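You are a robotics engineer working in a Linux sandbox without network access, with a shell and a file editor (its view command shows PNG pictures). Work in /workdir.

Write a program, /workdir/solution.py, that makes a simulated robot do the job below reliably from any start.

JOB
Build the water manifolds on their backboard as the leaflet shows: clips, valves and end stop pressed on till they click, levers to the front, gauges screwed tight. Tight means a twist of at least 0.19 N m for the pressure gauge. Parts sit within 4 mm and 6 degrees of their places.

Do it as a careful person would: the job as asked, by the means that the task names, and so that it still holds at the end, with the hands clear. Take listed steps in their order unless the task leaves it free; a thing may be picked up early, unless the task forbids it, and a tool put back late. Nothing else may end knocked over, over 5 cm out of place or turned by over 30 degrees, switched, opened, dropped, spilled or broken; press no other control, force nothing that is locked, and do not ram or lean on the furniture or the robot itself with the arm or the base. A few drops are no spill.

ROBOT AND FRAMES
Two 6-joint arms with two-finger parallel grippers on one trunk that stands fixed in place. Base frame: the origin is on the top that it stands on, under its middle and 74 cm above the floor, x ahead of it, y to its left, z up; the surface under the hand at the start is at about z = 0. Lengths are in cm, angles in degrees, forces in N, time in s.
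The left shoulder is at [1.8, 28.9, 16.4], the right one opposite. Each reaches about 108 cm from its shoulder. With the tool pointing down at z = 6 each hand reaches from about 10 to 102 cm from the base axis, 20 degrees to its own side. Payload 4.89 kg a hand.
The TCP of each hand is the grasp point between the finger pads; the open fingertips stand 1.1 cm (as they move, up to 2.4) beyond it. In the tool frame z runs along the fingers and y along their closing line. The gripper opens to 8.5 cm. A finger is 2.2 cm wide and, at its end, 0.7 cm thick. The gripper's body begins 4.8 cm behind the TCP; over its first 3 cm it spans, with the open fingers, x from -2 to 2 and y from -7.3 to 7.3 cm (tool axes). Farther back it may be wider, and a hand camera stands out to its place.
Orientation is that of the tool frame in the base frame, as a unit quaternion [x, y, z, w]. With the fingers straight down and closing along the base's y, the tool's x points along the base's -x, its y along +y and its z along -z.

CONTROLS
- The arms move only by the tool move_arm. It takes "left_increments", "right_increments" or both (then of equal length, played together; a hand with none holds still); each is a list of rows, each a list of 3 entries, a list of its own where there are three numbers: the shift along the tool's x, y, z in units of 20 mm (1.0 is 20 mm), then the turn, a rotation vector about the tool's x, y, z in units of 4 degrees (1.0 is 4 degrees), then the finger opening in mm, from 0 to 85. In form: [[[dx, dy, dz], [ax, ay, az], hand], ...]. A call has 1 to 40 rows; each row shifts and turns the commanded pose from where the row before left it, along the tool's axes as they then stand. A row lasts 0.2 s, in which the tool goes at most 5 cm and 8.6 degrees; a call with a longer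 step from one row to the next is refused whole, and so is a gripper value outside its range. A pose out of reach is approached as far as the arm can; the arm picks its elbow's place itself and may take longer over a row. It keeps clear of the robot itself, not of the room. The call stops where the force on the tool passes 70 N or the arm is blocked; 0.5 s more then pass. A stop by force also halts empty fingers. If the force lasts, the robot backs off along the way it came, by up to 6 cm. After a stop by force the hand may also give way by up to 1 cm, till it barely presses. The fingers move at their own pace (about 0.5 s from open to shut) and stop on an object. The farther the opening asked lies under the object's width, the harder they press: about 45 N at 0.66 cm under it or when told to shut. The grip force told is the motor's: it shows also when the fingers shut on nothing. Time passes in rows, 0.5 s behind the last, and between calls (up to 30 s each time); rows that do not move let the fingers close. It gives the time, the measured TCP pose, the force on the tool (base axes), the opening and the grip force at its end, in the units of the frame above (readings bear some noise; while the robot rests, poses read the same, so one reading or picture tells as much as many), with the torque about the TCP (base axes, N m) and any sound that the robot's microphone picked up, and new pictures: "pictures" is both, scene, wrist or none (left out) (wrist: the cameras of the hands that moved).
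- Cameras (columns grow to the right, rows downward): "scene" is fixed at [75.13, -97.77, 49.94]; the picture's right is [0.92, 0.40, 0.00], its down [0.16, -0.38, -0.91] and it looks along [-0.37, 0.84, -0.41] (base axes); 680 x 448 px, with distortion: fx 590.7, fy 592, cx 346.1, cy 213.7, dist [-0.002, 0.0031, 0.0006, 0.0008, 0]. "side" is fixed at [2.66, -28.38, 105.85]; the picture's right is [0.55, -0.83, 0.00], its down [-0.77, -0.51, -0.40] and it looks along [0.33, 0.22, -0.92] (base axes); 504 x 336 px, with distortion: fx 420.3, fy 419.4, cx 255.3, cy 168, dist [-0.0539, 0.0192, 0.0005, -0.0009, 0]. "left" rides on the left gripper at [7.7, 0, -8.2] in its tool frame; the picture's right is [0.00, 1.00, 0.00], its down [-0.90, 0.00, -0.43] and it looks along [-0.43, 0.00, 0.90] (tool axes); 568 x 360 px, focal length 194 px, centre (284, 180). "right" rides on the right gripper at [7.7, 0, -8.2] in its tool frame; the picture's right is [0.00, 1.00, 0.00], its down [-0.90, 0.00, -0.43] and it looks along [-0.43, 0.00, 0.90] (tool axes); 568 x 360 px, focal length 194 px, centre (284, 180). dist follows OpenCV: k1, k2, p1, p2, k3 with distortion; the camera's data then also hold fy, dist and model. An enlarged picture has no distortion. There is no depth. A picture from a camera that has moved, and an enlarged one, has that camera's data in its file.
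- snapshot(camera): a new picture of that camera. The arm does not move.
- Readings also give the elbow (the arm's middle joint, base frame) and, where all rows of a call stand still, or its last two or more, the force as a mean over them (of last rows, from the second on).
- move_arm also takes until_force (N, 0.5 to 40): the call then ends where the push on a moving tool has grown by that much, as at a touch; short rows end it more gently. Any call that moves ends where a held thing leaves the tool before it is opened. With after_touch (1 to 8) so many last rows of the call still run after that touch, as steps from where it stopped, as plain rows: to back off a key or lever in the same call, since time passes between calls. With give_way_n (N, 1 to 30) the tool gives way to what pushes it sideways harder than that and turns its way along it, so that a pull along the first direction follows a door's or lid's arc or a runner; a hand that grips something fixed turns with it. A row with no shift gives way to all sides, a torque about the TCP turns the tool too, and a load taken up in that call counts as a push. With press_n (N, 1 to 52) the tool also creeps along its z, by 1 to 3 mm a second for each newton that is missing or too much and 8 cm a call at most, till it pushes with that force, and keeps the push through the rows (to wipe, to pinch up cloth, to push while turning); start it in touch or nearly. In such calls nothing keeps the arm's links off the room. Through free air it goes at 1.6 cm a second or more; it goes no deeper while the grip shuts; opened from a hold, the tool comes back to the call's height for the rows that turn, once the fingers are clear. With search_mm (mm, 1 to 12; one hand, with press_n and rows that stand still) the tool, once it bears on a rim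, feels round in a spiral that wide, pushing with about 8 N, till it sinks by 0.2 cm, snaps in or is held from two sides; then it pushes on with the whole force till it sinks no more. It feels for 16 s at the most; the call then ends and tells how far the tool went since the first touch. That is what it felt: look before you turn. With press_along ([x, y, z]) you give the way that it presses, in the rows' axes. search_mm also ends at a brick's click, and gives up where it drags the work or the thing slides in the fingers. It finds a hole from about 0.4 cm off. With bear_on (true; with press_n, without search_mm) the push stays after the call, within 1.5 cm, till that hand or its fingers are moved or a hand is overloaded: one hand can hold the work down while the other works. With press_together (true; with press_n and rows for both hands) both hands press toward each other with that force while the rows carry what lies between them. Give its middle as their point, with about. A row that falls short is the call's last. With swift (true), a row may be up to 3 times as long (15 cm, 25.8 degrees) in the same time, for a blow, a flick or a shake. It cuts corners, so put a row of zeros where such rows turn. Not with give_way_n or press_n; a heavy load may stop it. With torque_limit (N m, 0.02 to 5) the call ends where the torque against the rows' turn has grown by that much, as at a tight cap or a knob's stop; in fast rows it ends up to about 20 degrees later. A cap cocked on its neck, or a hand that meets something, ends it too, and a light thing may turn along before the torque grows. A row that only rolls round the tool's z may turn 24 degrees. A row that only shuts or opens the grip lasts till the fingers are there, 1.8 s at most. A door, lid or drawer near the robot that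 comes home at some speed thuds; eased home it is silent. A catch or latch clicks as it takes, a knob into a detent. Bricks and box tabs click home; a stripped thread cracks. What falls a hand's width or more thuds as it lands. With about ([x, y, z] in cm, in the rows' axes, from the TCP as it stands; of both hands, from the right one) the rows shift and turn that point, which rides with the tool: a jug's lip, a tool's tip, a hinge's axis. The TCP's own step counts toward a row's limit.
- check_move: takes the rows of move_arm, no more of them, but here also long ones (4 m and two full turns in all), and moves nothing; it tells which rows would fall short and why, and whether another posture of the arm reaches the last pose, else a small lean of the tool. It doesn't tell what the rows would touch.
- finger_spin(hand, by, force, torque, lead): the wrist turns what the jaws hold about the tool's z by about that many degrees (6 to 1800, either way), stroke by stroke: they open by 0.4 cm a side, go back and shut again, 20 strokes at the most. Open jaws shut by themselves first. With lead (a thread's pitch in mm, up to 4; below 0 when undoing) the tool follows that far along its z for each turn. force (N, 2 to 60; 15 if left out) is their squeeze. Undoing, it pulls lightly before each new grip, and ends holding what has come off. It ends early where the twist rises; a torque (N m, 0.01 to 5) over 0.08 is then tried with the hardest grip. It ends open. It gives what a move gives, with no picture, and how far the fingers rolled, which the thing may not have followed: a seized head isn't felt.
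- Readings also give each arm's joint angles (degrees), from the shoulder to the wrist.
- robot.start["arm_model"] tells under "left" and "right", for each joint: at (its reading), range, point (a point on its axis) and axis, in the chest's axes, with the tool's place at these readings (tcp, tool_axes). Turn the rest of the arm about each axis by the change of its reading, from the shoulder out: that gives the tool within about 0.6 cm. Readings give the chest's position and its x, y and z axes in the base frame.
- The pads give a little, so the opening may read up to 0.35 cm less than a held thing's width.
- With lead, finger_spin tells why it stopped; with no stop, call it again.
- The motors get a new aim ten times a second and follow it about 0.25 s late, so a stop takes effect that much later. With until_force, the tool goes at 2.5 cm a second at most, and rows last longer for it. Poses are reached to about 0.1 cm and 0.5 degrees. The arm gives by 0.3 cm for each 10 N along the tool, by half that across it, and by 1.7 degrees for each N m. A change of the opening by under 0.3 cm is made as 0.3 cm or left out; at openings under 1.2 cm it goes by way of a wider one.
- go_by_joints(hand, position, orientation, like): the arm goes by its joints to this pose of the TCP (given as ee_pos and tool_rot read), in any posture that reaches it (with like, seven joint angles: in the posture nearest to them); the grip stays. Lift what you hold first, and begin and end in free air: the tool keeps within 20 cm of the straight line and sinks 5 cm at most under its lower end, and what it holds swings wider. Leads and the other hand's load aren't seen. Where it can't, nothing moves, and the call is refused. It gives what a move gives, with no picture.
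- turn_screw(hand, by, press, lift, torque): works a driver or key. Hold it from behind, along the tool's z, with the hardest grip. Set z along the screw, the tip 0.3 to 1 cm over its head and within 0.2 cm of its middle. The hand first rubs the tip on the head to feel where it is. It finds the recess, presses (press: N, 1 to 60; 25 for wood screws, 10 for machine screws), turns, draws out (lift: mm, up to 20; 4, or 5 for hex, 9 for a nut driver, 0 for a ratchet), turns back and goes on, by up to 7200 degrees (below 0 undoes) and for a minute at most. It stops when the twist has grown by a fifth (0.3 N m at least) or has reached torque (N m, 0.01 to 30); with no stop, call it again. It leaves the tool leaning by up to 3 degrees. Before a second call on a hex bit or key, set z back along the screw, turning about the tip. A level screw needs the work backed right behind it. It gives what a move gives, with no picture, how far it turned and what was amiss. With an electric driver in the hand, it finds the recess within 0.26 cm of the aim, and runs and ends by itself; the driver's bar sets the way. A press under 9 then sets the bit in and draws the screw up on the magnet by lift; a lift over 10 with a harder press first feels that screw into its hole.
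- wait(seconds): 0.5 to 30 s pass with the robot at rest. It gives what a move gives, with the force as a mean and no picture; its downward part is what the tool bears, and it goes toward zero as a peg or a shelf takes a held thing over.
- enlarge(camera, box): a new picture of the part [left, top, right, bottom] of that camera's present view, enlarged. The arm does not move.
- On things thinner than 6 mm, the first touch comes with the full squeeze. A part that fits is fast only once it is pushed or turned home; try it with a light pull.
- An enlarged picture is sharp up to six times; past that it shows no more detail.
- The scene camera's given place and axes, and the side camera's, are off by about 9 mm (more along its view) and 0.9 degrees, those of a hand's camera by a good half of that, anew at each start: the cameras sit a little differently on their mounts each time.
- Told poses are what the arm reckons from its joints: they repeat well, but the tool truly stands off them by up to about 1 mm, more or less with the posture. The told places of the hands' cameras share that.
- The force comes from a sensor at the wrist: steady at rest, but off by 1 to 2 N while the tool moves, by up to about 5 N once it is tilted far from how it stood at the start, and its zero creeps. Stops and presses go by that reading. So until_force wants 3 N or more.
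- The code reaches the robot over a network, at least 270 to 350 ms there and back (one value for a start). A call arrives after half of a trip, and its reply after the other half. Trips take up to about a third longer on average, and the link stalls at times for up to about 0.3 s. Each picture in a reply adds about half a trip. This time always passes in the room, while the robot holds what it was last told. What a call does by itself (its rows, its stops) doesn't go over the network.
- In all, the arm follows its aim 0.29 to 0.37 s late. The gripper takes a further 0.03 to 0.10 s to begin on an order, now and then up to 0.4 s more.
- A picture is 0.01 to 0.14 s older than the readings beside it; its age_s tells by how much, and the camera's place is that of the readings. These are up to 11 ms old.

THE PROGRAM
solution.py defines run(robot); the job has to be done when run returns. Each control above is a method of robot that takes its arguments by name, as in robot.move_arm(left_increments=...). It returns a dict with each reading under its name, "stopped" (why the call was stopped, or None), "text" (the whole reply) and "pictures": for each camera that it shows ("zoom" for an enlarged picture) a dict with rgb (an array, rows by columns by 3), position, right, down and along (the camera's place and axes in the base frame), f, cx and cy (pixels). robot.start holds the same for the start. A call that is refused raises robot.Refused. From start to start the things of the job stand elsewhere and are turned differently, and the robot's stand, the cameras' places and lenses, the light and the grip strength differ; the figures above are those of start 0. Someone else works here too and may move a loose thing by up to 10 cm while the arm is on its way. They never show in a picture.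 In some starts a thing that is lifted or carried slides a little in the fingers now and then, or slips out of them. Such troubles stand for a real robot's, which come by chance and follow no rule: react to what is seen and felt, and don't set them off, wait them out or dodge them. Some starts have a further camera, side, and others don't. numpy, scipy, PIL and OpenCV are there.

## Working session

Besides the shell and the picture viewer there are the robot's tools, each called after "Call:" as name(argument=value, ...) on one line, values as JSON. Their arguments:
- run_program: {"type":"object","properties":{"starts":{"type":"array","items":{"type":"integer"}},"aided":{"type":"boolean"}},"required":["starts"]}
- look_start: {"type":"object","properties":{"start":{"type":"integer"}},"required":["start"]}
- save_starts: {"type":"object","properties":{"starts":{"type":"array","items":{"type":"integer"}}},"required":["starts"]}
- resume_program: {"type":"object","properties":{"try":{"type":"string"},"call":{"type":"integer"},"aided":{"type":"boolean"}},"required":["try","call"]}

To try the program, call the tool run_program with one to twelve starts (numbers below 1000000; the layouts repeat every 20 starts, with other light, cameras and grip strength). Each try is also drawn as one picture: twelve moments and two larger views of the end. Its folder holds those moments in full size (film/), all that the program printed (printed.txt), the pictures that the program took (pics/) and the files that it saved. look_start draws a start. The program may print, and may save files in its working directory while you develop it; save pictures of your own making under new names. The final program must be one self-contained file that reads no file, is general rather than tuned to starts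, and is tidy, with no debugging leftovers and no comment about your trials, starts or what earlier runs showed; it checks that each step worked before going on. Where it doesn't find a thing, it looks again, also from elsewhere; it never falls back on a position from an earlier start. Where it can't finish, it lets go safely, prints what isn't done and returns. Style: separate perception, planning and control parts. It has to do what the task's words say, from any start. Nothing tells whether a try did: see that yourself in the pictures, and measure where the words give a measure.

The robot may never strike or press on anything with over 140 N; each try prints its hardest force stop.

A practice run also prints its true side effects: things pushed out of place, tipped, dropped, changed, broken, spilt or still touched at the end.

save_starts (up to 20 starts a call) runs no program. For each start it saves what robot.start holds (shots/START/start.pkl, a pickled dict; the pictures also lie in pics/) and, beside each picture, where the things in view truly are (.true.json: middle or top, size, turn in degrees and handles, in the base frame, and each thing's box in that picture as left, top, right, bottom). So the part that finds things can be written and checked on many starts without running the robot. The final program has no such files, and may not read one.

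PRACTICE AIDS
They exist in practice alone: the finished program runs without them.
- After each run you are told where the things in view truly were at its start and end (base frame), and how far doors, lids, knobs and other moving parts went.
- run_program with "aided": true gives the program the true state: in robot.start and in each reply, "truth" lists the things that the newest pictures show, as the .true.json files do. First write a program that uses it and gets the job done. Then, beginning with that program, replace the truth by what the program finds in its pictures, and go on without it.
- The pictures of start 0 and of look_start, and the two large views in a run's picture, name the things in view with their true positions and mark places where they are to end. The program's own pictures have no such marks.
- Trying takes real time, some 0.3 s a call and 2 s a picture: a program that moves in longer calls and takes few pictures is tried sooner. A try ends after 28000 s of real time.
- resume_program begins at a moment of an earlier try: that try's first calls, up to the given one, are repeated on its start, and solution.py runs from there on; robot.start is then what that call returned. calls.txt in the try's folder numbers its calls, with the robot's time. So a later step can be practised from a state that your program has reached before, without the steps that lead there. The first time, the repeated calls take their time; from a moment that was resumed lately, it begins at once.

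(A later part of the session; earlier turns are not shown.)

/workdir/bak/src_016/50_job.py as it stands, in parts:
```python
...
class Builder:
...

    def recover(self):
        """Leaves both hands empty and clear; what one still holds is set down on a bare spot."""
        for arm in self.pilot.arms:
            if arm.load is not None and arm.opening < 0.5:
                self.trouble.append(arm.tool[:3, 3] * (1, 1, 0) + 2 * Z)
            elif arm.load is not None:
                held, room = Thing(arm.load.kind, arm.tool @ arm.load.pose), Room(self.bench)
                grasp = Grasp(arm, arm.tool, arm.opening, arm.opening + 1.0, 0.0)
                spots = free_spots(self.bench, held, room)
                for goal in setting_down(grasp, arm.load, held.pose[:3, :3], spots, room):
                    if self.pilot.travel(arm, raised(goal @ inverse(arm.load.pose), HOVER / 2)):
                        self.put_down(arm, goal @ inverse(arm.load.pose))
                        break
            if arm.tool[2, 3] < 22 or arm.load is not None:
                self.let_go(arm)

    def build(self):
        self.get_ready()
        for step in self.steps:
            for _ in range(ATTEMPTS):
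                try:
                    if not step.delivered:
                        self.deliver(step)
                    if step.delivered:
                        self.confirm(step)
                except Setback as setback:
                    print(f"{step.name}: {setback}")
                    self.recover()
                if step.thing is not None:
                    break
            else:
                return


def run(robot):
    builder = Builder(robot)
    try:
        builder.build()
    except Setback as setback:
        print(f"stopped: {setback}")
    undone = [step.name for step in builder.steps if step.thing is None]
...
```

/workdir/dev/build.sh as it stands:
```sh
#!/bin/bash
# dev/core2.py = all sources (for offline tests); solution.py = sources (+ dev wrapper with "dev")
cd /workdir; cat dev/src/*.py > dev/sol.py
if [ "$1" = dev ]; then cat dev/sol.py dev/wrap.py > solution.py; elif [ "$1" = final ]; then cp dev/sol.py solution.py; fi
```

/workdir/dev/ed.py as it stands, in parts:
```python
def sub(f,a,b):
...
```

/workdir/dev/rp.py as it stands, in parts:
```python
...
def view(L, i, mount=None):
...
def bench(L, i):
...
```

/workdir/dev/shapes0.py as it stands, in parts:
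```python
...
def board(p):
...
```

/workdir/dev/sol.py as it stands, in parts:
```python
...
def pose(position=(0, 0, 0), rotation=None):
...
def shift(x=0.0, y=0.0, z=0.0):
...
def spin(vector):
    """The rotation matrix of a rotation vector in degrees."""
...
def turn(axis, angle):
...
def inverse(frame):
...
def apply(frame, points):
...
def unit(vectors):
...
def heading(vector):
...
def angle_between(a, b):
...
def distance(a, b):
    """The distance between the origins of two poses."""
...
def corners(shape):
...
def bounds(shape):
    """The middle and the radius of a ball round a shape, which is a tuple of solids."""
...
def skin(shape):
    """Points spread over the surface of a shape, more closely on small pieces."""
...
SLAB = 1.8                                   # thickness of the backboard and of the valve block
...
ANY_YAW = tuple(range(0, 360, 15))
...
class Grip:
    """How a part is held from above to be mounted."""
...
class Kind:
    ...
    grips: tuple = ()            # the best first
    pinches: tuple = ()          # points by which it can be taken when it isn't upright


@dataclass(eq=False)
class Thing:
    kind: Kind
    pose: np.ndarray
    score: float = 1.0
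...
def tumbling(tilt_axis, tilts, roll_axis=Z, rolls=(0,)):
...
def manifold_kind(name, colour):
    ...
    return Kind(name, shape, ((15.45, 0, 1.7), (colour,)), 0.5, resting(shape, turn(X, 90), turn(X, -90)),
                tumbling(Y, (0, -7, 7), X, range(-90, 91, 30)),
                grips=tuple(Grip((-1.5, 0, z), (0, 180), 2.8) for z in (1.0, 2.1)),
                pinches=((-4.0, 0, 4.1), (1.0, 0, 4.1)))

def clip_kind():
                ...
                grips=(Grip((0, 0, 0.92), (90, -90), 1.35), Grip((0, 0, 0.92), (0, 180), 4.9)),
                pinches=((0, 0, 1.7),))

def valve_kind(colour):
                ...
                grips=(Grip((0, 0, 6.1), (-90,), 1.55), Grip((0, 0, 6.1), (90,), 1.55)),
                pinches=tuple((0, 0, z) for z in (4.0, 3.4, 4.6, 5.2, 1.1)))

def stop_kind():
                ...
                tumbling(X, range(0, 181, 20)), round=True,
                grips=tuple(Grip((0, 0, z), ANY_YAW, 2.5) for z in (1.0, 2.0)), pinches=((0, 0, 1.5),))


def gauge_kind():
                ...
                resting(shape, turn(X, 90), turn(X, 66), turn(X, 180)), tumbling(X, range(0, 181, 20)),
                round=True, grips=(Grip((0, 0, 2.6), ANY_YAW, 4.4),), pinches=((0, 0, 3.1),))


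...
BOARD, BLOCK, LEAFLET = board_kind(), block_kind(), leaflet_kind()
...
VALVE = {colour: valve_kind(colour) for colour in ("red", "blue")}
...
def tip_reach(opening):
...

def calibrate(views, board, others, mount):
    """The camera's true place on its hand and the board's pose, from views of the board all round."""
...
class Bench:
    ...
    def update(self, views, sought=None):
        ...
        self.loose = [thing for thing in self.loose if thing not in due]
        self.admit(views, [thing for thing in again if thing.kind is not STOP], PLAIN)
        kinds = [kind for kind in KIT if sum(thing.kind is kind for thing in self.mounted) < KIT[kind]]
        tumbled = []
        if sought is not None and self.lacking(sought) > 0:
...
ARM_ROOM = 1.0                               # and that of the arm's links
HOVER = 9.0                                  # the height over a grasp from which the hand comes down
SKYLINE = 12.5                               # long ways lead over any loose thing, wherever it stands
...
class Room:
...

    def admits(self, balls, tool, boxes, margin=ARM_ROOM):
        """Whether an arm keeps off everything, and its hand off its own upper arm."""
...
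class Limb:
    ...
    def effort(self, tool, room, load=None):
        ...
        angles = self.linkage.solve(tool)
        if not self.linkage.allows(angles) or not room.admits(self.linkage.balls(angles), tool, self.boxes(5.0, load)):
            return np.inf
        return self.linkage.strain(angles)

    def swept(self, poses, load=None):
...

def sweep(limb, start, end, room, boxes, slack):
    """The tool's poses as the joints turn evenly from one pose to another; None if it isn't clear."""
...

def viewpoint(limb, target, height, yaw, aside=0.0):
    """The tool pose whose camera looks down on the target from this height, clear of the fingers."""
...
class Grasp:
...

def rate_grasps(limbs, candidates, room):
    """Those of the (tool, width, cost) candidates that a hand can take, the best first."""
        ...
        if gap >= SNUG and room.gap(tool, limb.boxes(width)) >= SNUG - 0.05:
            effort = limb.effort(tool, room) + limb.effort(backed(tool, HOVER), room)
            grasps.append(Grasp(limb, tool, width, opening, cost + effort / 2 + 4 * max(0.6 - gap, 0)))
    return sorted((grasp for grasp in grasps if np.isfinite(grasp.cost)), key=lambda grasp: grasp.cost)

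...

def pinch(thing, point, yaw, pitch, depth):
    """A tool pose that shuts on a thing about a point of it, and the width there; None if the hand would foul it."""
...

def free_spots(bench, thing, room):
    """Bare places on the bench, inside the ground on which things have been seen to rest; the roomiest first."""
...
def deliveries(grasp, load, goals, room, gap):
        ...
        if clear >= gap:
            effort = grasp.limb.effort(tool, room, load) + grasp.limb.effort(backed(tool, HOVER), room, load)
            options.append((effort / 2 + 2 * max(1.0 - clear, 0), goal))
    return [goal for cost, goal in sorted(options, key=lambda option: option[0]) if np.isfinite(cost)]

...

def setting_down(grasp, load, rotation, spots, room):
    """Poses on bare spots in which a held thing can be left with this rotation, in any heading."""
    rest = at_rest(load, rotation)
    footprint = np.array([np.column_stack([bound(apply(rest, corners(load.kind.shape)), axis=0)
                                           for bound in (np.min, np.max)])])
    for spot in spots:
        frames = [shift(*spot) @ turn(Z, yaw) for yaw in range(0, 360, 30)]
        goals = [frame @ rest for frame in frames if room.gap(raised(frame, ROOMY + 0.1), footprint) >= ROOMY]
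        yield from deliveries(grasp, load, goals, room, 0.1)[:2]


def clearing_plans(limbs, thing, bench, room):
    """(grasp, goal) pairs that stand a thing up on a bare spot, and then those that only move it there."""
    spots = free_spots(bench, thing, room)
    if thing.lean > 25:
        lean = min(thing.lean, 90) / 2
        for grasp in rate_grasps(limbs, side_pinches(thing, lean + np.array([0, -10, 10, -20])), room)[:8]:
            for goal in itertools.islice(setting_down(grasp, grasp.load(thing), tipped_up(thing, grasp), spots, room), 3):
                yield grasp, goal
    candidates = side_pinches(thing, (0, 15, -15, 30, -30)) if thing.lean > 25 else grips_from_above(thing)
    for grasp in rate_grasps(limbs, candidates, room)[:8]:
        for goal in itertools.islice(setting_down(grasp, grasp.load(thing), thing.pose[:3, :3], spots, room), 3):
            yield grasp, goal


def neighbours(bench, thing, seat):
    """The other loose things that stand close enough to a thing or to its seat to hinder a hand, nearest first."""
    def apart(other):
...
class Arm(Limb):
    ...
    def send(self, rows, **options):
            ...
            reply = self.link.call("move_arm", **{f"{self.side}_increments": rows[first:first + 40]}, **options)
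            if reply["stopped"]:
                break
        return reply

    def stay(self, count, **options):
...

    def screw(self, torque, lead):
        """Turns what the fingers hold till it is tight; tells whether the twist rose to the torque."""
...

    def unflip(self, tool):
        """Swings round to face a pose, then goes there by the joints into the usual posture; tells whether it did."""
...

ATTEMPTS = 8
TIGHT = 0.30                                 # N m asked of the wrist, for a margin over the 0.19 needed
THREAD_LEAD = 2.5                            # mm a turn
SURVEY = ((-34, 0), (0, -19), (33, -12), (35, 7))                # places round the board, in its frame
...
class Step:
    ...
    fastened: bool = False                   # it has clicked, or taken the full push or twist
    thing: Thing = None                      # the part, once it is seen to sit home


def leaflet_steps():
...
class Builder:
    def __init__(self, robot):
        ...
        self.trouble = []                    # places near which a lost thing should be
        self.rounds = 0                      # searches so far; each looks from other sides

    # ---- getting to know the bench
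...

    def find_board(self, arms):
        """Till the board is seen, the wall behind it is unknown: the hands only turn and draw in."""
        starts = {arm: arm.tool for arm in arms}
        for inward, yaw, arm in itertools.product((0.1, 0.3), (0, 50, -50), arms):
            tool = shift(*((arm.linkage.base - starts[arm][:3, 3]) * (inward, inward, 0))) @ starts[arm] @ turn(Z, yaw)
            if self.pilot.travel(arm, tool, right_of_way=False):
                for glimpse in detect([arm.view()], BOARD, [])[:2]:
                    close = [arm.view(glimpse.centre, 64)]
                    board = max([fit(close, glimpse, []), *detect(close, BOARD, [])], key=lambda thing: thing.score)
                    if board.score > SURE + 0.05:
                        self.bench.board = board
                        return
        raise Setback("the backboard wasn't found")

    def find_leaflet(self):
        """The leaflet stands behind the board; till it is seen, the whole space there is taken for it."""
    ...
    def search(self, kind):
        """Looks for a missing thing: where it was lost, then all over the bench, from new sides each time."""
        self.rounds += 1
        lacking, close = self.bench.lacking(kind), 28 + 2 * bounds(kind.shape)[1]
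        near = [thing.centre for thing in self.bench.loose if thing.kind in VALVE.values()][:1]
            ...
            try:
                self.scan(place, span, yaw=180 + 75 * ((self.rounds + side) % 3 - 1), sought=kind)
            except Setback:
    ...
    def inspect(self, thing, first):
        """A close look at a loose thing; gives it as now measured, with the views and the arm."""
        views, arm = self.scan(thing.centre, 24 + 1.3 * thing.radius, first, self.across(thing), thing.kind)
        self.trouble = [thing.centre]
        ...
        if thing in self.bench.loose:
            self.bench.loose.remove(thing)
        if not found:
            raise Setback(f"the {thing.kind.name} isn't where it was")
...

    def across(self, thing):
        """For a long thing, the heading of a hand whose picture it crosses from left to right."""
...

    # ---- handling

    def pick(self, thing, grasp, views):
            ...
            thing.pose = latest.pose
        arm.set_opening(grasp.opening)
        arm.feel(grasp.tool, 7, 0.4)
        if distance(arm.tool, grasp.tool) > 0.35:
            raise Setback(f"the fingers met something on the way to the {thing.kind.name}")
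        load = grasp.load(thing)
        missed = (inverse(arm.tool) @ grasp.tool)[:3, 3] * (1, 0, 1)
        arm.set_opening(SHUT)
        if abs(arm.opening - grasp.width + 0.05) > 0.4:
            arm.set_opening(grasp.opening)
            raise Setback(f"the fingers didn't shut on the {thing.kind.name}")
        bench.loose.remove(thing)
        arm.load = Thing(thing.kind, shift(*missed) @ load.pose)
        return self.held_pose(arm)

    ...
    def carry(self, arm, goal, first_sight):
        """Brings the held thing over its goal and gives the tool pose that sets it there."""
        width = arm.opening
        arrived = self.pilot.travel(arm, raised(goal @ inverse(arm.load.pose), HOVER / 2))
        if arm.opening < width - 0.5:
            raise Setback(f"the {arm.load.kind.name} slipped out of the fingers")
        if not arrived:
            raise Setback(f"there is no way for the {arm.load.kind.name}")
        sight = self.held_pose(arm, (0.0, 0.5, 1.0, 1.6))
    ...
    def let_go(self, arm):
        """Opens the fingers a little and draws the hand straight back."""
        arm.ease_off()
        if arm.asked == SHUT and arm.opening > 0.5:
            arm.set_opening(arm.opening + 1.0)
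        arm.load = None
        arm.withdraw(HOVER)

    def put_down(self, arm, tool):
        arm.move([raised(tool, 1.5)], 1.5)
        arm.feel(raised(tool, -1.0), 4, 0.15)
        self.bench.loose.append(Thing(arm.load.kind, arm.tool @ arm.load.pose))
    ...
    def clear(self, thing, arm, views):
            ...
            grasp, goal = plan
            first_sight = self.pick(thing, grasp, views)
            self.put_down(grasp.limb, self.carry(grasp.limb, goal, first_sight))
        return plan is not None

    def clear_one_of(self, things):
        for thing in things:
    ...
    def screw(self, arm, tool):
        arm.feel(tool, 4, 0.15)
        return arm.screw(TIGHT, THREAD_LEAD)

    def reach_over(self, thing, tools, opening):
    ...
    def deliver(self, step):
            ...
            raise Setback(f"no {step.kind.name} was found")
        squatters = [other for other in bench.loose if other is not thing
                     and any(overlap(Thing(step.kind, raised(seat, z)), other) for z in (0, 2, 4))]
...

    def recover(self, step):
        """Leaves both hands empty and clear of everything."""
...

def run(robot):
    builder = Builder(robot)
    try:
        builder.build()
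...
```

```bash
cd /workdir && cp -r dev/src bak/src_024 && grep -h "nothing" runs/023_start12/trace.txt | cut -c1-330 | head -3; grep -h -i -e "left the" -e "leaves" -e "slipp" -e "no longer" runs/02[23]_*/trace.txt | cut -c1-260 | head -4
cat > /tmp/e1.py <<'EOF'
import sys; sys.path.insert(0,'dev')
from ed import *
# ---- models
sub('m','''    pinches: tuple = ()          # points by which it can be taken when it isn't upright
''','''    handles: tuple = ()          # points about which it can be pinched however it lies, the best first
    girth: float = 0.0           # how far it may stand out from a handle to either finger
''')
sub('m','''                tumbling(Y, (0, -7, 7), X, range(-90, 91, 30)),
                grips=tuple(Grip((-1.5, 0, z), (0, 180), 2.8) for z in (1.0, 2.1)),
                pinches=((-4.0, 0, 4.1), (1.0, 0, 4.1)))''','''                tumbling(Y, (0, -8, 8), X, range(0, 360, 30)),
                grips=tuple(Grip((-1.5, 0, z), (0, 180), 2.8) for z in (1.0, 2.1)),
                handles=((-1.5, 0, 1.7), (1.0, 0, 4.6), (-4.0, 0, 4.6), (-6.5, 0, 1.7), (3.8, 0, 1.7)), girth=1.9)''')
sub('m','''                pinches=((0, 0, 1.7),))''','''                handles=((0, 0, 1.8), *((0, y, 0.4) for y in (0, 4, -4, 6.4, -6.4))), girth=2.6)''')
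sub('m','''                pinches=tuple((0, 0, z) for z in (4.0, 3.4, 4.6, 5.2, 1.1)))''','''                handles=tuple((0, 0, z) for z in (4.0, 3.4, 4.6, 5.2, 1.1, 7.6)), girth=2.4)''')
sub('m','''for z in (1.0, 2.0)), pinches=((0, 0, 1.5),))''','''for z in (1.0, 2.0)),
                handles=((0, 0, 1.5),), girth=2.0)''')
sub('m','''round=True, grips=(Grip((0, 0, 2.6), ANY_YAW, 4.4),), pinches=((0, 0, 3.1),))''','''round=True, grips=(Grip((0, 0, 2.6), ANY_YAW, 4.4),),
                handles=((0, 0, 3.1), (0, 0, 2.1), (0, 0, 0.7)), girth=3.1)''')
# ---- perception
sub('p','''        self.admit(views, [thing for thing in again if thing.kind is not STOP], PLAIN)
''','''        self.admit(views, [thing for thing in again
                           if thing.kind is not STOP and (thing.kind is not sought or thing.lean < 5)], PLAIN)
''')
# ---- planning
between('l','    def admits(self, balls','\n\n@dataclass(eq=False)\nclass Limb','''    def arm_gap(self, balls, tool, boxes):
        """The least distance from an arm to anything, or from its hand to its own upper arm."""
        arm, upper = balls[Linkage.ARM], balls[Linkage.UPPER_ARM]
        gaps = (self.for_arm.query(arm[:, :3])[0], self.bench.wall_gap(arm[:, :3]) - 2, arm[:, 2])
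        return min(np.min(gaps - arm[:, 3]), np.min(box_gap(tool, boxes, upper[:, :3]) - upper[:, 3]))
''')
sub('l','''        if not self.linkage.allows(angles) or not room.admits(self.linkage.balls(angles), tool, self.boxes(5.0, load)):
            return np.inf
        return self.linkage.strain(angles)
''','''        if self.linkage.allows(angles) and room.arm_gap(self.linkage.balls(angles), tool, self.boxes(5, load)) > ARM_ROOM:
            return self.linkage.strain(angles)
        return np.inf

    def access(self, tool, opening, room, load=None):
        """How awkward it is for the arm to come to this pose along its fingers, or to leave it so."""
        hover = backed(tool, HOVER)
        if room.gap(hover, self.boxes(opening)) < ROOMY - SLACK:
            return np.inf
        return (self.effort(tool, room, load) + self.effort(hover, room, load)) / 2
''')
sub('l','''HOVER = 9.0 ''','''SLACK = 0.8                                  # by how much a way may fall short of these where there is no other
HOVER = 9.0 ''')
between('l','def sweep(limb','def viewpoint','''def sweep(limb, start, end, room, boxes, slack, cramped):
    """The tool's poses as the joints turn evenly from one pose to another; None if it isn't clear.

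    From a cramped start it is enough that the arm gets no nearer to anything than it has been.
    """
    first, last = limb.linkage.solve(start), limb.linkage.solve(end)
    if first is None or not limb.linkage.allows(last, slack):
        return None
    poses, least = [], -np.inf if cramped else -slack
    for angles in np.linspace(first, last, int(np.abs((last - first) * (2, 2, 0, 2, 1, 1, 1)).max() / 6) + 2):
        tool = limb.linkage.forward(angles)[0]
        spare = min(room.gap(tool, boxes) - ROOMY, room.arm_gap(limb.linkage.balls(angles), tool, boxes) - ARM_ROOM)
        if spare < least:
            return None
        least = max(least, min(spare - 0.2, -slack))
        poses.append(tool)
    return poses


def routes(limb, start, goal, room, boxes):
    """Clear ways between two poses: up, across (turning early or late) and down; roomy and low ones first."""
    level = min(start[2, 3], goal[2, 3])
    if np.linalg.norm((goal - start)[:2, 3]) > 8:
        drops = [tool[2, 3] - apply(tool, box_corners(boxes))[:, 2].min() for tool in (start, goal)]
        level = max(level, SKYLINE + max(drops))
    rises = (0, 2, 4, 7, 11, 16, 22, 30)
    stages = [(slack, False, rise) for slack in (0.0, SLACK) for rise in rises]
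    stages += [(SLACK, True, rise) for rise in (11, 22, 4)]
    for (slack, cramped, rise), late in itertools.product(stages, (0.0, 0.5, 1.0)):
        first, last = (raised(tool, max(level + rise - tool[2, 3], 0)) for tool in (start, goal))
        if min(room.gap(tool, boxes) for tool in ([last] if cramped else [first, last])) < ROOMY - slack:
            continue
        middle = pose(first[:3, 3] + late * (last[:3, 3] - first[:3, 3]), first[:3, :3])
        before = sweep(limb, first, middle, room, boxes, slack, cramped) if late else [first]
        after = before and sweep(limb, middle, last, room, boxes, slack, cramped)
        if after:
            yield [[first], before[1:] + after[1:], [goal]]


''')
sub('l','''            effort = limb.effort(tool, room) + limb.effort(backed(tool, HOVER), room)
            grasps.append(Grasp(limb, tool, width, opening, cost + effort / 2 + 4 * max(0.6 - gap, 0)))
''','''            grasps.append(Grasp(limb, tool, width, opening, cost + limb.access(tool, opening, room) + tightness(gap)))
''')
sub('l','''def rate_grasps(''','''def tightness(gap):
    return 4 * max(0.6 - gap, 0)


def rate_grasps(''')
between('l','def pinch(thing','def free_spots','''def pinch(thing, tips):
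    """How the fingers shut on a thing with their tips at this pose: (tool, width, cost), or None if they can't."""
    points = apply(inverse(tips) @ thing.pose, skin(thing.kind.shape))
    between = points[np.all(np.abs(points + (0, 0, 1.85)) < (1.15, thing.kind.girth, 1.9), axis=1)]
    if len(between) < 8:
        return None
    low, high = between[:, 1].min(), between[:, 1].max()
    width = high - low
    contacts = [between[np.abs(between[:, 1] - side) < 0.08][:, ::2] for side in (low, high)]
    skew = max(cdist(*contacts).min() - 0.3, 0) / max(width, 0.1)
    step = np.array([0, (low + high) / 2, -tip_reach(width)])
    hand = np.array([*finger_boxes(width + 0.4), palm_box(width)])
    if width < 0.7 or skew > 0.45 or box_gap(pose(step), hand, points).min() < 0.1:
        return None
    return tips @ pose(step), width, 4 * skew


def closing_lines(thing):
    """Directions along which the fingers might shut on a thing, each with a cost for meeting it askew."""
    up = thing.pose[:3, 2]
    lines = [(unit(np.cross(up, Z)), 0.0)] if 5 < thing.lean < 175 else []
    lines += [(axis, 0.0) for axis in ([up] if thing.kind.round else thing.pose[:3, :3].T) if abs(axis[2]) < 0.75]
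    for way in (spin(Z * yaw) @ X for yaw in range(0, 180, 15)):
        lines.append((way, 0.1 + 6 * abs(way @ up) * np.sqrt(1.001 - (way @ up) ** 2) + 1.5 * (not thing.kind.round)))
    return [(sign * line, cost) for line, cost in lines for sign in (1, -1)]


def slant(tool):
    """A cost for a hand that doesn't point down, and more for fingers that stand one above the other."""
    return (angle_between(tool[:3, 2], -Z) / 65) ** 2 + 1.5 * tool[2, 1] ** 2


def pinches(thing, limb, room):
    """For each closing line and pitch of the hand, the best (tool, width, cost) by which to take a fallen thing."""
    handles = list(enumerate(apply(thing.pose, thing.kind.handles)))
    for (line, askew), pitch in itertools.product(closing_lines(thing), range(-60, 61, 15)):
        across = unit(np.cross(line, -Z))
        axes = np.column_stack([across, line, np.cross(across, line)]) @ spin(Y * pitch)
        options = []
        for (rank, handle), depth in itertools.product(handles, (0.9, 0.6, 0.35, 0.1, -0.3)):
            extra = askew + 0.2 * rank + 1.2 * (0.9 - depth)
            found = None if any(extra > option[2] for option in options) else pinch(
                thing, pose(handle + depth * axes[:, 2], axes))
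            if found is not None:
                tool, width, cost = found
                gap = free_opening(limb, tool, width, room)[1]
                if gap >= SNUG:
                    options.append((tool, width, cost + extra + tightness(gap)))
        if options:
            yield min(options, key=lambda option: option[2])


@lru_cache(maxsize=None)
def toppling(kind):
    """Ways in which gravity may point in a kind's frame, the leans at which it then comes to rest, and its falls."""
    middle = np.average([solid.centre for solid in kind.shape], axis=0,
                        weights=[np.prod(solid.high - solid.low) for solid in kind.shape])
    arms = corners(kind.shape)[ConvexHull(corners(kind.shape)).vertices] - middle
    start = down = unit(np.random.default_rng(0).normal(size=(3000, 3)))
    for _ in range(300):
        foot = arms[np.argmax(down @ arms.T, axis=1)]
        down = unit(down - 0.04 * unit(foot - np.sum(foot * down, axis=1, keepdims=True) * down))
    return start, np.degrees(np.arccos(-down[:, 2])), np.max(start @ arms.T, axis=1) - np.max(down @ arms.T, axis=1)


def unrest(kind, rotation):
    """A cost for letting go of a thing with this rotation: for the lean it will end with, and for its fall."""
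    downs, leans, falls = toppling(kind)
    near = downs @ -rotation[2] > np.cos(np.radians(10))
    return leans[near].mean() / 25 + 0.5 * falls[near].mean()


def turnings(thing, tool, boxes):
    """The (cost, rotation) in which a hand that took a thing at this pose can best set it down."""
    upward = unit(np.cross(thing.pose[:3, 2], Z))
    turns = [upward * thing.lean * share for share in (1, 0.85, 0.7, 0.55, 0.4, 0.25, 0)]
    turns += [tool[:3, 1] * angle for angle in range(-135, 136, 15)]
    body, hand = apply(thing.pose, corners(thing.kind.shape)), apply(tool, box_corners(boxes))
    options = [(np.inf, None)]
    for way in map(spin, turns):
        turned = pose(rotation=way) @ tool
        if np.min(hand @ way[2]) > np.min(body @ way[2]) + 0.15 and turned[2, 2] < -0.25:
            rotation = way @ thing.pose[:3, :3]
            exact = angle_between(rotation[:, 2], Z) < 0.1
            options.append((unrest(thing.kind, rotation) + slant(turned) - 0.5 * exact, rotation))
    return min(options, key=lambda option: option[0])


def at_rest(thing, rotation):
    """The thing's pose with this rotation, its middle over the origin and its foot on the bench."""
    frame = pose(rotation=rotation)
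    centre = apply(frame, bounds(thing.kind.shape)[0])
    return shift(-centre[0], -centre[1], -apply(frame, corners(thing.kind.shape))[:, 2].min()) @ frame


''')
sub('l','''            effort = grasp.limb.effort(tool, room, load) + grasp.limb.effort(backed(tool, HOVER), room, load)
            options.append((effort / 2 + 2 * max(1.0 - clear, 0), goal))
''','''            options.append((grasp.limb.access(tool, grasp.width + 1.0, room, load) + 2 * max(1.0 - clear, 0), goal))
''')
between('l','def setting_down','def neighbours','''def setting_down(grasp, load, rotation, spots, room):
    """Poses on bare spots in which a held thing can be left with this rotation, in any heading."""
    length = np.argmax(np.ptp(corners(load.kind.shape), axis=0))
    rest = at_rest(load, spin(-Z * heading(rotation[:, length])) @ rotation)
    points = apply(rest, corners(load.kind.shape))
    footprint = np.array([np.column_stack([points.min(0), points.max(0)])])
    yaws = heading(room.bench.board.pose[:, 0]) + np.arange(0, 360, 30 if load.radius < 10 else 15)
    for spot in spots:
        frames = [shift(*spot) @ turn(Z, yaw) for yaw in yaws]
        goals = [frame @ rest for frame in frames if room.is_bare(frame, footprint)]
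        yield from deliveries(grasp, load, goals, room, 0.1)[:2]


def clearing_plans(limbs, thing, bench, room):
    """(grasp, goal) pairs that bring a thing to a bare spot; those first that leave it most nearly upright."""
    spots, options = free_spots(bench, thing, room), []
    for tool, width, cost in pinches(thing, limbs[0], room):
        remains, rotation = turnings(thing, tool, limbs[0].boxes(width + 1.0))
        if rotation is not None:
            options.append((cost + slant(tool) + remains, (tool, width, cost), rotation))
    for _, candidate, rotation in sorted(options, key=lambda option: option[0]):
        for grasp in rate_grasps(limbs, [candidate], room):
            for goal in itertools.islice(setting_down(grasp, grasp.load(thing), rotation, spots, room), 3):
                yield grasp, goal


''')
sub('l','''    def arm_gap(self''','''    def is_bare(self, frame, footprint):
        """Whether a box that stands on the bench has room all round."""
        ground = apply(frame, np.linspace(footprint[0, :, 0], footprint[0, :, 1], 5))
        near = self.for_hand.query_ball_point(frame[:3, 3], np.linalg.norm(footprint) + ROOMY)
        return (self.bench.wall_gap(ground).min() > 4
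                and np.all(box_gap(frame, footprint, self.for_hand.data[near]) > ROOMY))

    def arm_gap(self''')
EOF
python3 /tmp/e1.py && dev/build.sh && python3 -c "
import sys; sys.path.insert(0,'dev')
from sol import *
import time
for k in KIT:
    t=time.time(); d,l,f=toppling(k)
    h=np.histogram(l,bins=np.arange(0,190,10))[0]
    print(k.name, round(time.time()-t,1), {10*i:int(c) for i,c in enumerate(h) if c}, [round(unrest(k,spin(X*a)),1) for a in range(0,181,15)], len(skin(k.shape)))
"
```

```text
[761 1295s]    finger r {'by': 900, 'force': 25, 'torque': 0.3, 'lead': 2.5} p [43.83, -3.15, 12.22] F [-0.6, -0.6, 0.9] Mz -0.01 w 0.0 the grip shut on nothing  [('fingers rolled', 160.0)]
[762 1298s]    finger r {'by': 900, 'force': 25, 'torque': 0.3, 'lead': 2.5} p [43.83, -3.15, 12.23] F [-0.6, -0.7, 0.7] Mz -0.01 w 0.0 the jaws are shut, and hold nothing  [('fingers rolled', 0.0)]
[763 1300s]    finger r {'by': 900, 'force': 25, 'torque': 0.3, 'lead': 2.5} p [43.83, -3.15, 12.22] F [-0.5, -0.6, 0.9] Mz -0.02 w 0.0 the jaws are shut, and hold nothing  [('fingers rolled', 0.0)]
[143 245s]    move_a r {} p [43.75, 6.45, 10.87] F [-0.5, -0.6, 0.3] Mz 0.01 w 0.0 stopped in row 3 (right hand): the held thing left the tool; the commanded pose is now the measured one  
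[143 245s] PRINT hot manifold: the right arm stopped short: stopped in row 3 (right hand): the held thing left the tool; the commanded pose is now the measured one
[207 364s]    move_a r {} p [36.77, 15.08, 16.12] F [-0.1, 0.2, -0.2] Mz 0.02 w 0.0 stopped in row 12 (right hand): the held thing left the tool; the commanded pose is now the measured one  
[207 364s] PRINT cold manifold: the right arm stopped short: stopped in row 12 (right hand): the held thing left the tool; the commanded pose is now the measured one
hot manifold 0.2 {0: 550, 10: 44, 20: 33, 30: 26, 40: 17, 50: 23, 60: 37, 70: 39, 80: 780, 90: 1224, 100: 11, 170: 216} [np.float64(0.4), np.float64(0.5), np.float64(0.8), np.float64(3.0), np.float64(4.3), np.float64(4.2), np.float64(4.1), np.float64(4.3), np.float64(4.3), np.float64(4.3), np.float64(4.6), np.float64(5.2), np.float64(7.4)] 4022
cold manifold 0.2 {0: 550, 10: 44, 20: 33, 30: 26, 40: 17, 50: 23, 60: 37, 70: 39, 80: 780, 90: 1224, 100: 11, 170: 216} [np.float64(0.4), np.float64(0.5), np.float64(0.8), np.float64(3.0), np.float64(4.3), np.float64(4.2), np.float64(4.1), np.float64(4.3), np.float64(4.3), np.float64(4.3), np.float64(4.6), np.float64(5.2), np.float64(7.4)] 4022
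red valve 0.2 {0: 66, 80: 1474, 90: 1446, 170: 14} [np.float64(0.1), np.float64(1.5), np.float64(4.5), np.float64(4.2), np.float64(3.9), np.float64(3.7), np.float64(3.7), np.float64(3.9), np.float64(4.3), np.float64(4.5), np.float64(4.9), np.float64(5.2), np.float64(6.4)] 811
blue valve 0.2 {0: 66, 80: 1474, 90: 1446, 170: 14} [np.float64(0.1), np.float64(1.5), np.float64(4.5), np.float64(4.2), np.float64(3.9), np.float64(3.7), np.float64(3.7), np.float64(3.9), np.float64(4.3), np.float64(4.5), np.float64(4.9), np.float64(5.2), np.float64(6.4)] 811
clip 0.1 {0: 759, 10: 27, 20: 29, 30: 17, 40: 12, 50: 24, 60: 28, 70: 10, 80: 104, 90: 563, 100: 927, 150: 42, 170: 458} [np.float64(0.3), np.float64(0.9), np.float64(1.8), np.float64(2.5), np.float64(3.1), np.float64(3.3), np.float64(8.7), np.float64(10.0), np.float64(9.6), np.float64(9.1), np.float64(8.3), np.float64(7.5), np.float64(7.2)] 821
gauge 0.2 {0: 113, 60: 927, 80: 904, 90: 376, 170: 680} [np.float64(0.1), np.float64(0.3), np.float64(2.2), np.float64(2.9), np.float64(2.7), np.float64(3.1), np.float64(3.6), np.float64(3.7), np.float64(4.8), np.float64(7.7), np.float64(7.6), np.float64(7.4), np.float64(7.3)] 891
end stop 0.2 {0: 308, 80: 1202, 90: 1181, 170: 309} [np.float64(0.1), np.float64(0.2), np.float64(0.2), np.float64(3.3), np.float64(3.9), np.float64(3.8), np.float64(3.6), np.float64(3.7), np.float64(3.8), np.float64(4.1), np.float64(7.0), np.float64(7.3), np.float64(7.2)] 313
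```

```bash
cd /workdir && cat > /tmp/e2.py <<'EOF'
import sys; sys.path.insert(0,'dev')
from ed import *
# ---- control
sub('c','''            if reply["stopped"]:
                break
        return reply
''','''            if self.load is not None and self.opening < 0.4:
                raise Setback(f"the {self.load.kind.name} slipped out of the fingers")
            if reply["stopped"]:
                break
        return reply
''')
between('c','    def screw(self, torque','    def unflip','''    def roll(self, angle, **options):
        self.send(self.rows([self.tool @ turn(Z, angle)], 1.0, 12.0), **options)

    def screw(self, torque, lead):
        """Turns what the fingers hold till it is tight; tells whether the twist rose to the torque."""
        for _ in range(4):
            reply = self.link.call("finger_spin", hand=self.side, by=900, force=25, torque=torque, lead=lead)
            self.asked = max(self.opening, SHUT)
            if "rose to the torque" in str(reply["stopped"]):
                return True
            if self.opening < 0.4:
                break
        return False

''')
# ---- job
sub('j','ATTEMPTS = 8\n','ATTEMPTS = 14\n')
sub('j','THREAD_LEAD = 2.5 ','THREAD_LEAD = 1.8 ')
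sub('j','''    thing: Thing = None                      # the part, once it is seen to sit home
''','''    thing: Thing = None                      # the part, once it is seen to sit home
    attempts: int = 0
''')
sub('j','''        self.rounds = 0                      # searches so far; each looks from other sides
''','''        self.setbacks = 0                    # after each, things are looked at from other sides
''')
between('j','    def find_board','    def find_leaflet','''    def find_board(self, arms):
        """Till the board is seen, the wall behind it is unknown: the hands only turn and draw in."""
        starts = {arm: arm.tool for arm in arms}
        for inward, yaw, arm in itertools.product((0.1, 0.3), (0, 50, -50), arms):
            tool = shift(*((arm.linkage.base - starts[arm][:3, 3]) * (inward, inward, 0))) @ starts[arm] @ turn(Z, yaw)
            if self.pilot.travel(arm, tool, right_of_way=False):
                for middle in (None, *apply(tool, [(0, aside, 40) for aside in (0, -26, 26)])):
                    for glimpse in detect([arm.view(middle, 84)], BOARD, [])[:2]:
                        self.bench.board = recognise_board([arm.view(glimpse.centre, 64)], glimpse)
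                        if self.bench.board is not None:
                            return
        raise Setback("the backboard wasn't found")

''')
sub('p','''def calibrate(views, board''','''def recognise_board(views, glimpse):
    """The board, if a closer view bears out a glimpse of it; it is judged freely, as the camera isn't calibrated."""
    board = max([fit(views, glimpse, []), *detect(views, BOARD, [])], key=lambda thing: thing.score)
    return board if fit(views, board, [], LOOSE, (1.0, 0.6, 0.35, 0.2, 0.12)).score > SURE + 0.05 else None


def calibrate(views, board''')
sub('j','''        self.rounds += 1
''','')
sub('j','''yaw=180 + 75 * ((self.rounds + side) % 3 - 1), sought=kind)''','''yaw=self.side_to_look_from(side), sought=kind)''')
sub('j','''24 + 1.3 * thing.radius, first, self.across(thing), thing.kind)''','''24 + 1.3 * thing.radius, first, self.heading_for(thing), thing.kind)''')
between('j','    def across(self','    # ---- handling','''    def side_to_look_from(self, further=0):
        return 180 + (0, 80, -80)[(self.setbacks + further) % 3]

    def heading_for(self, thing):
        """The heading of a hand that looks at a thing; a long one should cross its picture from left to right."""
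        if thing.kind in MANIFOLD.values():
            return heading(thing.pose[:, 0]) + (90 if thing.pose[1, 0] > 0 else -90) + (0, 35, -35)[self.setbacks % 3]
        return self.side_to_look_from() if self.setbacks else None

''')
between('j','        arm.set_opening(grasp.opening)\n        arm.feel','        bench.loose.remove(thing)\n        arm.load','''        arm.set_opening(grasp.opening)
        arm.feel(grasp.tool, 7, 0.4)
        if distance(arm.tool, grasp.tool) > 0.35:
            arm.withdraw(HOVER - distance(arm.tool, grasp.tool))
            raise Setback(f"the fingers met something on the way to the {thing.kind.name}")
        load = grasp.load(thing)
        missed = (inverse(arm.tool) @ grasp.tool)[:3, 3] * (1, 0, 1)
        arm.set_opening(SHUT)
        if abs(arm.opening - grasp.width + 0.05) > 0.4:
            arm.set_opening(grasp.opening)
            arm.withdraw(HOVER)
            raise Setback(f"the fingers didn't shut on the {thing.kind.name}")
''')
sub('j','''        width = arm.opening
        arrived = self.pilot.travel(arm, raised(goal @ inverse(arm.load.pose), HOVER / 2))
        if arm.opening < width - 0.5:
            raise Setback(f"the {arm.load.kind.name} slipped out of the fingers")
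        if not arrived:
''','''        if not self.pilot.travel(arm, raised(goal @ inverse(arm.load.pose), HOVER / 2)):
''')
sub('j','''        arm.ease_off()
        if arm.asked == SHUT and arm.opening > 0.5:
            arm.set_opening(arm.opening + 1.0)
        arm.load = None
''','''        arm.load = None
        arm.ease_off()
        if arm.asked == SHUT and arm.opening > 0.4:
            arm.set_opening(arm.opening + 1.0)
''')
sub('j','arm.feel(raised(tool, -1.0), 4, 0.15)','arm.feel(raised(tool, -0.4), 4, 0.15)')
sub('j','''        arm.feel(tool, 4, 0.15)
        return arm.screw(TIGHT, THREAD_LEAD)
''','''        """Starts the thread with the part held fast; the fingers open for a new stroke only once it resists a pull."""
        for again in (False, True, True):
            arm.roll(min(0.0, 45 - arm.reading("joint angles")[6]))
            arm.feel(pose(tool[:3, 3], arm.tool[:3, :3]), 4, 0.15)
            if arm.above(tool) > 1.7:
                raise Setback("something is in the way")
            if again or arm.above(tool) > 0.9:
                arm.press(10, search_mm=3)
            arm.roll(120, press_n=5)
            if arm.feel(raised(arm.tool, 1.2), 14, 0.12):
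                return arm.screw(TIGHT, THREAD_LEAD)
        raise Setback("the thread doesn't take")
''')
sub('j','''        squatters = [''','''        if sits_home(thing, seat):
            step.delivered, step.fastened = True, step.means == "lay"
            return
        squatters = [''')
between('j','    def recover(self','\n\ndef run(','''    def recover(self):
        """Leaves both hands empty and clear of everything."""
        for arm in self.pilot.arms:
            if arm.load is not None:
                held = Thing(arm.load.kind, arm.tool @ arm.load.pose)
                lost = arm.opening < 0.4
                for step in self.steps:
                    if step.delivered and step.thing is None and step.kind is held.kind:
                        step.delivered = lost
                if lost:
                    self.trouble.append(held.centre * (1, 1, 0) + 3 * Z)
                    arm.load = None
                else:
                    arm.move([raised(arm.tool, HOVER / 2)], 1.0)
                    self.set_aside(arm)
            if arm.tool[2, 3] < 20:
                arm.send(arm.rows([raised(arm.tool, 20 - arm.tool[2, 3])], 2.0))

    def review(self):
        """Looks over the board, and opens the steps again whose parts no longer sit home."""
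        views, _ = self.pilot.look(self.on_board(0, 0, 9), 42, yaw=heading(-self.bench.board.pose[:, 1]))
        clipped = any(thing.kind is not MANIFOLD["red"] and thing.kind is not MANIFOLD["blue"]
                      for thing in self.bench.mounted)
        for step in self.steps:
            if step.thing is None or (step.means == "lay" and clipped):
                continue
            sight = fit(views, step.thing, self.bench.things(step.thing), UPRIGHT, (0.4, 0.25, 0.15))
            if sight.score < SURE or not sits_home(sight, step.thing.pose):
                sight = self.sight_at_seat(step)
            if sight is None or not sits_home(sight, step.thing.pose):
                self.bench.mounted.remove(step.thing)
                step.thing = None

    def open_steps(self):
        return [step for step in self.steps if step.thing is None]

    def attempt(self, step):
        """One go at a step. The board is looked over at the end, and wherever things have gone wrong on it."""
        if not step.delivered:
            self.deliver(step)
        if step.delivered:
            self.confirm(step)
            if step.attempts > 2 or not self.open_steps():
                self.review()

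    def build(self):
        """Works at the first open step, till all are done or one has been tried too often."""
        self.get_ready()
        upset = False
        while self.open_steps() and self.open_steps()[0].attempts < ATTEMPTS:
            step = self.open_steps()[0]
            try:
                step.attempts += 1
                if upset:
                    self.recover()
                    if step.attempts % 4 == 0:
                        self.review()
                upset = False
                self.attempt(self.open_steps()[0])
            except Setback as setback:
                print(f"{step.name}: {setback}")
                self.setbacks, upset = self.setbacks + 1, True
        self.recover()
''')
sub('j','''        first_sight = self.pick(thing, grasp, views)
        tool = self.carry(grasp.limb, goal, first_sight)
        self.trouble.append(seat[:3, 3])
        step.delivered, step.fastened = True, False
''','''        first_sight = self.pick(thing, grasp, views)
        tool = self.carry(grasp.limb, goal, first_sight)
        self.trouble.append(seat[:3, 3])
        step.delivered, step.fastened = True, False
''')
EOF
python3 /tmp/e2.py && dev/build.sh && cat > dev/t5.py <<'EOF'
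from rp import *
import time
L=load('023_start5')
i=[k for k,d in enumerate(L) if d['bench'] and len(d['bench']['mounted'])==int(sys.argv[1])][0]
st=pickle.load(open('/workdir/shots/5/start.pkl','rb'))
class R: start=st
link=Link(R)
def test(kind, local, tag):
    b=bench(L,i); P=Pilot(link,b)
    t=Thing(kind,b.board.pose@local)
    b.loose=[o for o in b.loose if o.kind is not kind and np.linalg.norm(o.centre-t.centre)>8]+[t]
    room=Room(b,t); c=time.time()
    g=next(clearing_plans(P.arms,t,b,room),None)
    if g is None: print('%-22s NONE %.1fs'%(tag,time.time()-c)); return
    gr,goal=g; rel=goal@inverse(gr.load(t).pose)
    tip=apply(inverse(t.pose)@gr.tool,(0,0,tip_reach(gr.width)))
    print('%-22s lean %3.0f->%3.0f unrest %.1f tilt %2.0f->%2.0f w %.1f op %.1f cost %.1f tip %s line %s %s %.1fs'%(tag,t.lean,Thing(kind,goal).lean,unrest(kind,goal[:3,:3]),angle_between(gr.tool[:3,2],-Z),angle_between(rel[:3,2],-Z),gr.width,gr.opening,gr.cost,tip.round(1),(t.pose[:3,:3].T@gr.tool[:3,1]).round(1),gr.limb.side[0],time.time()-c))
def rest(kind,way,z=0): return shift(z=z)@at_rest(Thing(kind,np.eye(4)),way[:3,:3])
if sys.argv[2]=='bench':
    for k,ways in ((MANIFOLD['blue'],[turn(X,90),turn(X,-90),turn(X,180)]),(VALVE['blue'],VALVE['blue'].rests[1:]),(CLIP,[turn(Y,102),turn(Y,180)]),(GAUGE,GAUGE.rests[1:]),(STOP,STOP.rests[1:])):
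        for n,w in enumerate(ways): test(k,shift(0,-20)@turn(Z,0 if k.name.endswith('fold') else 40)@rest(k,w),'%s %d'%(k.name,n))
else:
    for x in (8,-4):
      for k,w,y in ((GAUGE,turn(Y,66),0),(GAUGE,turn(X,66),0),(GAUGE,turn(Z,45)@turn(X,66),0),(GAUGE,turn(X,180),0),(STOP,turn(Y,90),1.5),(STOP,turn(Z,45)@turn(Y,90),1),(VALVE['blue'],turn(Z,90)@VALVE['blue'].rests[1],0),(VALVE['blue'],turn(Z,90)@VALVE['blue'].rests[2],1.)):
        test(k,shift(x,y)@rest(k,w,SLAB),'%s x%d y%.1f'%(k.name,x,y))
EOF
cd dev; (python3 t5.py 1 bench > /tmp/a.txt 2>&1 &  python3 t5.py 9 trough > /tmp/b.txt 2>&1; wait); cat /tmp/a.txt /tmp/b.txt
```

```text
cold manifold 0        lean  90-> 27 unrest 0.7 tilt 15->48 w 2.0 op 3.4 cost 0.4 tip [ 1.  -0.9  4.4] line [1. 0. 0.] l 17.1s
cold manifold 1        lean  90->  0 unrest 0.4 tilt 15->75 w 2.0 op 3.4 cost 0.3 tip [1.  0.9 4.4] line [ 1. -0. -0.] l 15.8s
cold manifold 2        lean 180->178 unrest 7.3 tilt  0-> 2 w 2.8 op 4.2 cost 0.4 tip [-1.5 -0.   2.6] line [ 0.  1. -0.] l 15.5s
blue valve 0           lean  90-> 14 unrest 1.9 tilt 15->62 w 2.4 op 3.4 cost 1.9 tip [-0.3 -0.1  1. ] line [-0.3  1.   0. ] l 12.5s
blue valve 1           lean  90-> 14 unrest 1.5 tilt 15->62 w 2.4 op 3.8 cost 1.9 tip [ 0.3 -0.1  1. ] line [-0.3 -1.   0. ] l 12.3s
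clip 0                 lean 102-> 77 unrest 3.8 tilt 12->13 w 0.8 op 1.8 cost 1.4 tip [0.1 4.  0.4] line [ 0. -0.  1.] l 7.6s
clip 1                 lean 180-> 75 unrest 3.3 tilt 45->60 w 2.0 op 3.4 cost 0.9 tip [0.  3.6 0.8] line [ 1.  0. -0.] r 7.1s
gauge 0                lean  90-> 68 unrest 2.8 tilt  0->23 w 2.4 op 3.1 cost 3.8 tip [ 0.  -0.9  0.7] line [-1. -0.  0.] l 9.0s
gauge 1                lean  66-> 66 unrest 2.7 tilt 30->30 w 2.4 op 3.1 cost 4.5 tip [ 0.  -0.6  0.8] line [-1. -0.  0.] r 9.5s
gauge 2                lean 180->105 unrest 3.7 tilt 45->30 w 2.5 op 3.9 cost 1.0 tip [-0.3  0.3  1.1] line [-0.8 -0.6  0. ] r 10.4s
end stop 0             lean  90->123 unrest 3.9 tilt 45-> 0 w 3.4 op 4.8 cost 5.5 tip [-0.   0.2  1.2] line [-0.8 -0.  -0.6] r 4.5s
end stop 1             lean 180->120 unrest 3.8 tilt 45->15 w 2.5 op 3.9 cost 2.6 tip [ 0.1 -0.2  1.3] line [-0.8 -0.6  0. ] r 3.6s
gauge x8 y0.0          lean  66-> 66 unrest 2.7 tilt 24->28 w 4.2 op 5.6 cost 1.1 tip [ 0.1 -0.   2.1] line [-0. -0.  1.] l 18.9s
gauge x8 y0.0          lean  66->  0 unrest 0.1 tilt  0->66 w 4.4 op 5.1 cost 1.9 tip [-0.   0.3  3.2] line [-1. -0.  0.] r 16.4s
gauge x8 y0.0          lean  66-> 10 unrest 0.1 tilt  0->56 w 4.0 op 4.7 cost 8.8 tip [-0.1  0.3  3.1] line [-0.5  0.4 -0.8] r 17.9s
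gauge x8 y0.0          lean 180->105 unrest 3.7 tilt 15->60 w 2.5 op 3.9 cost 0.6 tip [0.1 0.2 1.6] line [ 1.  -0.3 -0. ] l 18.8s
end stop x8 y1.5       NONE 7.4s
end stop x8 y1.0       NONE 7.2s
blue valve x8 y0.0     NONE 25.8s
blue valve x8 y1.0     NONE 24.4s
gauge x-4 y0.0         NONE 26.3s
gauge x-4 y0.0         NONE 25.0s
gauge x-4 y0.0         NONE 23.7s
gauge x-4 y0.0         NONE 26.3s
end stop x-4 y1.5      NONE 10.3s
end stop x-4 y1.0      NONE 10.3s
blue valve x-4 y0.0    NONE 30.2s
blue valve x-4 y1.0    NONE 28.6s
```

```bash
cd /workdir && cat > /tmp/e3.py <<'EOF'
import sys; sys.path.insert(0,'dev')
from ed import *
between('l','def pinch(thing','def closing_lines','''def pinch(thing, tips):
    """How the fingers shut on a thing with their tips at this pose: (tool, width, cost), or None if they can't."""
    points = apply(inverse(tips) @ thing.pose, skin(thing.kind.shape))
    points = points[np.abs(points[:, 0]) < 2.2]
    inset = np.min((1.1, thing.kind.girth + 1, 1.9) - np.abs(points + (0, 0, 1.9)), axis=1)
    near = np.abs(points[:, 1]) < thing.kind.girth
    between, well_between = points[near & (inset > -0.05)], points[near & (inset > 0.25)]
    if len(well_between) < 4:
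        return None
    low, high = between[:, 1].min(), between[:, 1].max()
    width = high - low
    contacts = [between[np.abs(between[:, 1] - side) < 0.08][:, ::2] for side in (low, high)]
    skew = max(cdist(*contacts).min() - 0.3, 0) / max(width, 0.1)
    step = np.array([0, (low + high) / 2, -tip_reach(width)])
    hand = np.array([*finger_boxes(width + 0.4), palm_box(width)])
    if width < 0.7 or skew > 0.45 or box_gap(pose(step), hand, points).min() < 0.1:
        return None
    return tips @ pose(step), width, 4 * skew + 3 * (width - np.ptp(well_between[:, 1]))


''')
sub('l','(angle_between(tool[:3, 2], -Z) / 65) ** 2','(angle_between(tool[:3, 2], -Z) / 57) ** 3')
sub('l','''                gap = free_opening(limb, tool, width, room)[1]
''','''                gap = room.gap(tool, limb.boxes(width + 0.7))
''')
sub('l','''    turns += [tool[:3, 1] * angle for angle in range(-135, 136, 15)]
''','''    turns += [tool[:3, 1] * angle for angle in range(-135, 136, 15)] + [tool[:3, 0] * a for a in (-40, -25, 25, 40)]
''')
sub('m','(1.0, 0, 4.6), (-4.0, 0, 4.6)','(1.0, 0, 4.8), (-4.0, 0, 4.8)')
sub('m','(4.0, 3.4, 4.6, 5.2, 1.1, 7.6)','(4.0, 3.4, 4.6, 5.2, 1.1, 8.3)')
EOF
python3 /tmp/e3.py && dev/build.sh && cd dev && sed -i 's/    b.loose=\[o for o in b.loose.*/    b.loose=[t]; b.block=None/; s/for x in (8,-4):/for x in (5,):/' t5.py && (python3 t5.py 1 bench > /tmp/a.txt 2>&1 &  python3 t5.py 9 trough > /tmp/b.txt 2>&1; wait); cat /tmp/a.txt /tmp/b.txt
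```

```text
cold manifold 0        lean  90-> 27 unrest 0.7 tilt 15->48 w 1.6 op 3.0 cost 1.0 tip [ 1.  -0.3  4.7] line [ 1.  0. -0.] l 8.4s
cold manifold 1        lean  90->  0 unrest 0.4 tilt 45->45 w 1.6 op 3.0 cost 1.0 tip [1.  0.2 4.6] line [-1.  0.  0.] r 7.2s
cold manifold 2        lean 180->155 unrest 4.6 tilt  0->25 w 2.8 op 4.2 cost 0.4 tip [-1.5 -0.   2.6] line [ 0.  1. -0.] l 6.6s
blue valve 0           lean  90->  0 unrest 0.1 tilt 30->60 w 3.4 op 4.8 cost 1.8 tip [ 0.1 -0.5  3.9] line [-0.3  1.   0. ] l 5.3s
blue valve 1           lean  90->  0 unrest 0.1 tilt 30->60 w 3.4 op 4.8 cost 1.8 tip [-0.1 -0.5  3.9] line [-0.3 -1.   0. ] l 4.9s
clip 0                 lean 102-> 42 unrest 0.6 tilt 30->30 w 4.9 op 6.3 cost 2.5 tip [-0.3 -0.   1.9] line [-0. -1. -0.] l 3.9s
clip 1                 lean 180-> 75 unrest 3.3 tilt 45->60 w 2.0 op 3.4 cost 0.8 tip [ 0.  -0.4  0.8] line [ 1.  0. -0.] r 3.4s
gauge 0                lean  90-> 14 unrest 0.1 tilt 30->47 w 4.4 op 5.8 cost 1.1 tip [ 0.  -0.8  2.7] line [-1. -0.  0.] l 2.6s
gauge 1                lean  66->  0 unrest 0.1 tilt 30->36 w 4.4 op 5.8 cost 0.9 tip [ 0.  -0.5  2.4] line [-1. -0.  0.] l 2.1s
gauge 2                lean 180->120 unrest 4.0 tilt 30->30 w 4.4 op 5.8 cost 0.5 tip [-0.2  0.4  2.9] line [-0.9 -0.4  0. ] r 1.8s
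end stop 0             lean  90-> 30 unrest 0.2 tilt 15->45 w 2.4 op 3.8 cost 1.2 tip [ 0.  -0.3  1.4] line [-1. -0.  0.] l 1.7s
end stop 1             lean 180->135 unrest 3.9 tilt  0->45 w 2.5 op 3.9 cost 0.1 tip [0.  0.  2.4] line [ 0.4 -0.9  0. ] l 0.8s
gauge x5 y0.0          lean  66-> 63 unrest 2.7 tilt  0->15 w 5.4 op 6.4 cost 3.4 tip [0.9 0.1 2. ] line [-0.4 -0.3 -0.9] r 8.5s
gauge x5 y0.0          lean  66->  0 unrest 0.1 tilt 15->51 w 4.4 op 5.8 cost 0.4 tip [ 0.  -0.7  1.5] line [-1. -0.  0.] l 6.8s
gauge x5 y0.0          lean  66-> 30 unrest 2.2 tilt  0->36 w 4.9 op 5.9 cost 2.9 tip [ 0.4 -0.9  2. ] line [-0.9  0.2 -0.5] r 7.3s
gauge x5 y0.0          lean 180->105 unrest 3.7 tilt 15->60 w 4.4 op 5.8 cost 0.5 tip [-0.  -0.2  3. ] line [-1.  0.  0.] l 7.3s
end stop x5 y1.5       lean  90-> 90 unrest 3.6 tilt 15-> 0 w 3.0 op 4.0 cost 3.1 tip [0.6 0.2 1.5] line [-0. -0.  1.] l 3.1s
end stop x5 y1.0       lean  90-> 90 unrest 3.6 tilt 15->15 w 3.7 op 5.1 cost 3.9 tip [0.3 0.1 1.5] line [ 0.   0.7 -0.7] l 2.7s
blue valve x5 y0.0     NONE 11.2s
blue valve x5 y1.0     NONE 10.8s
```

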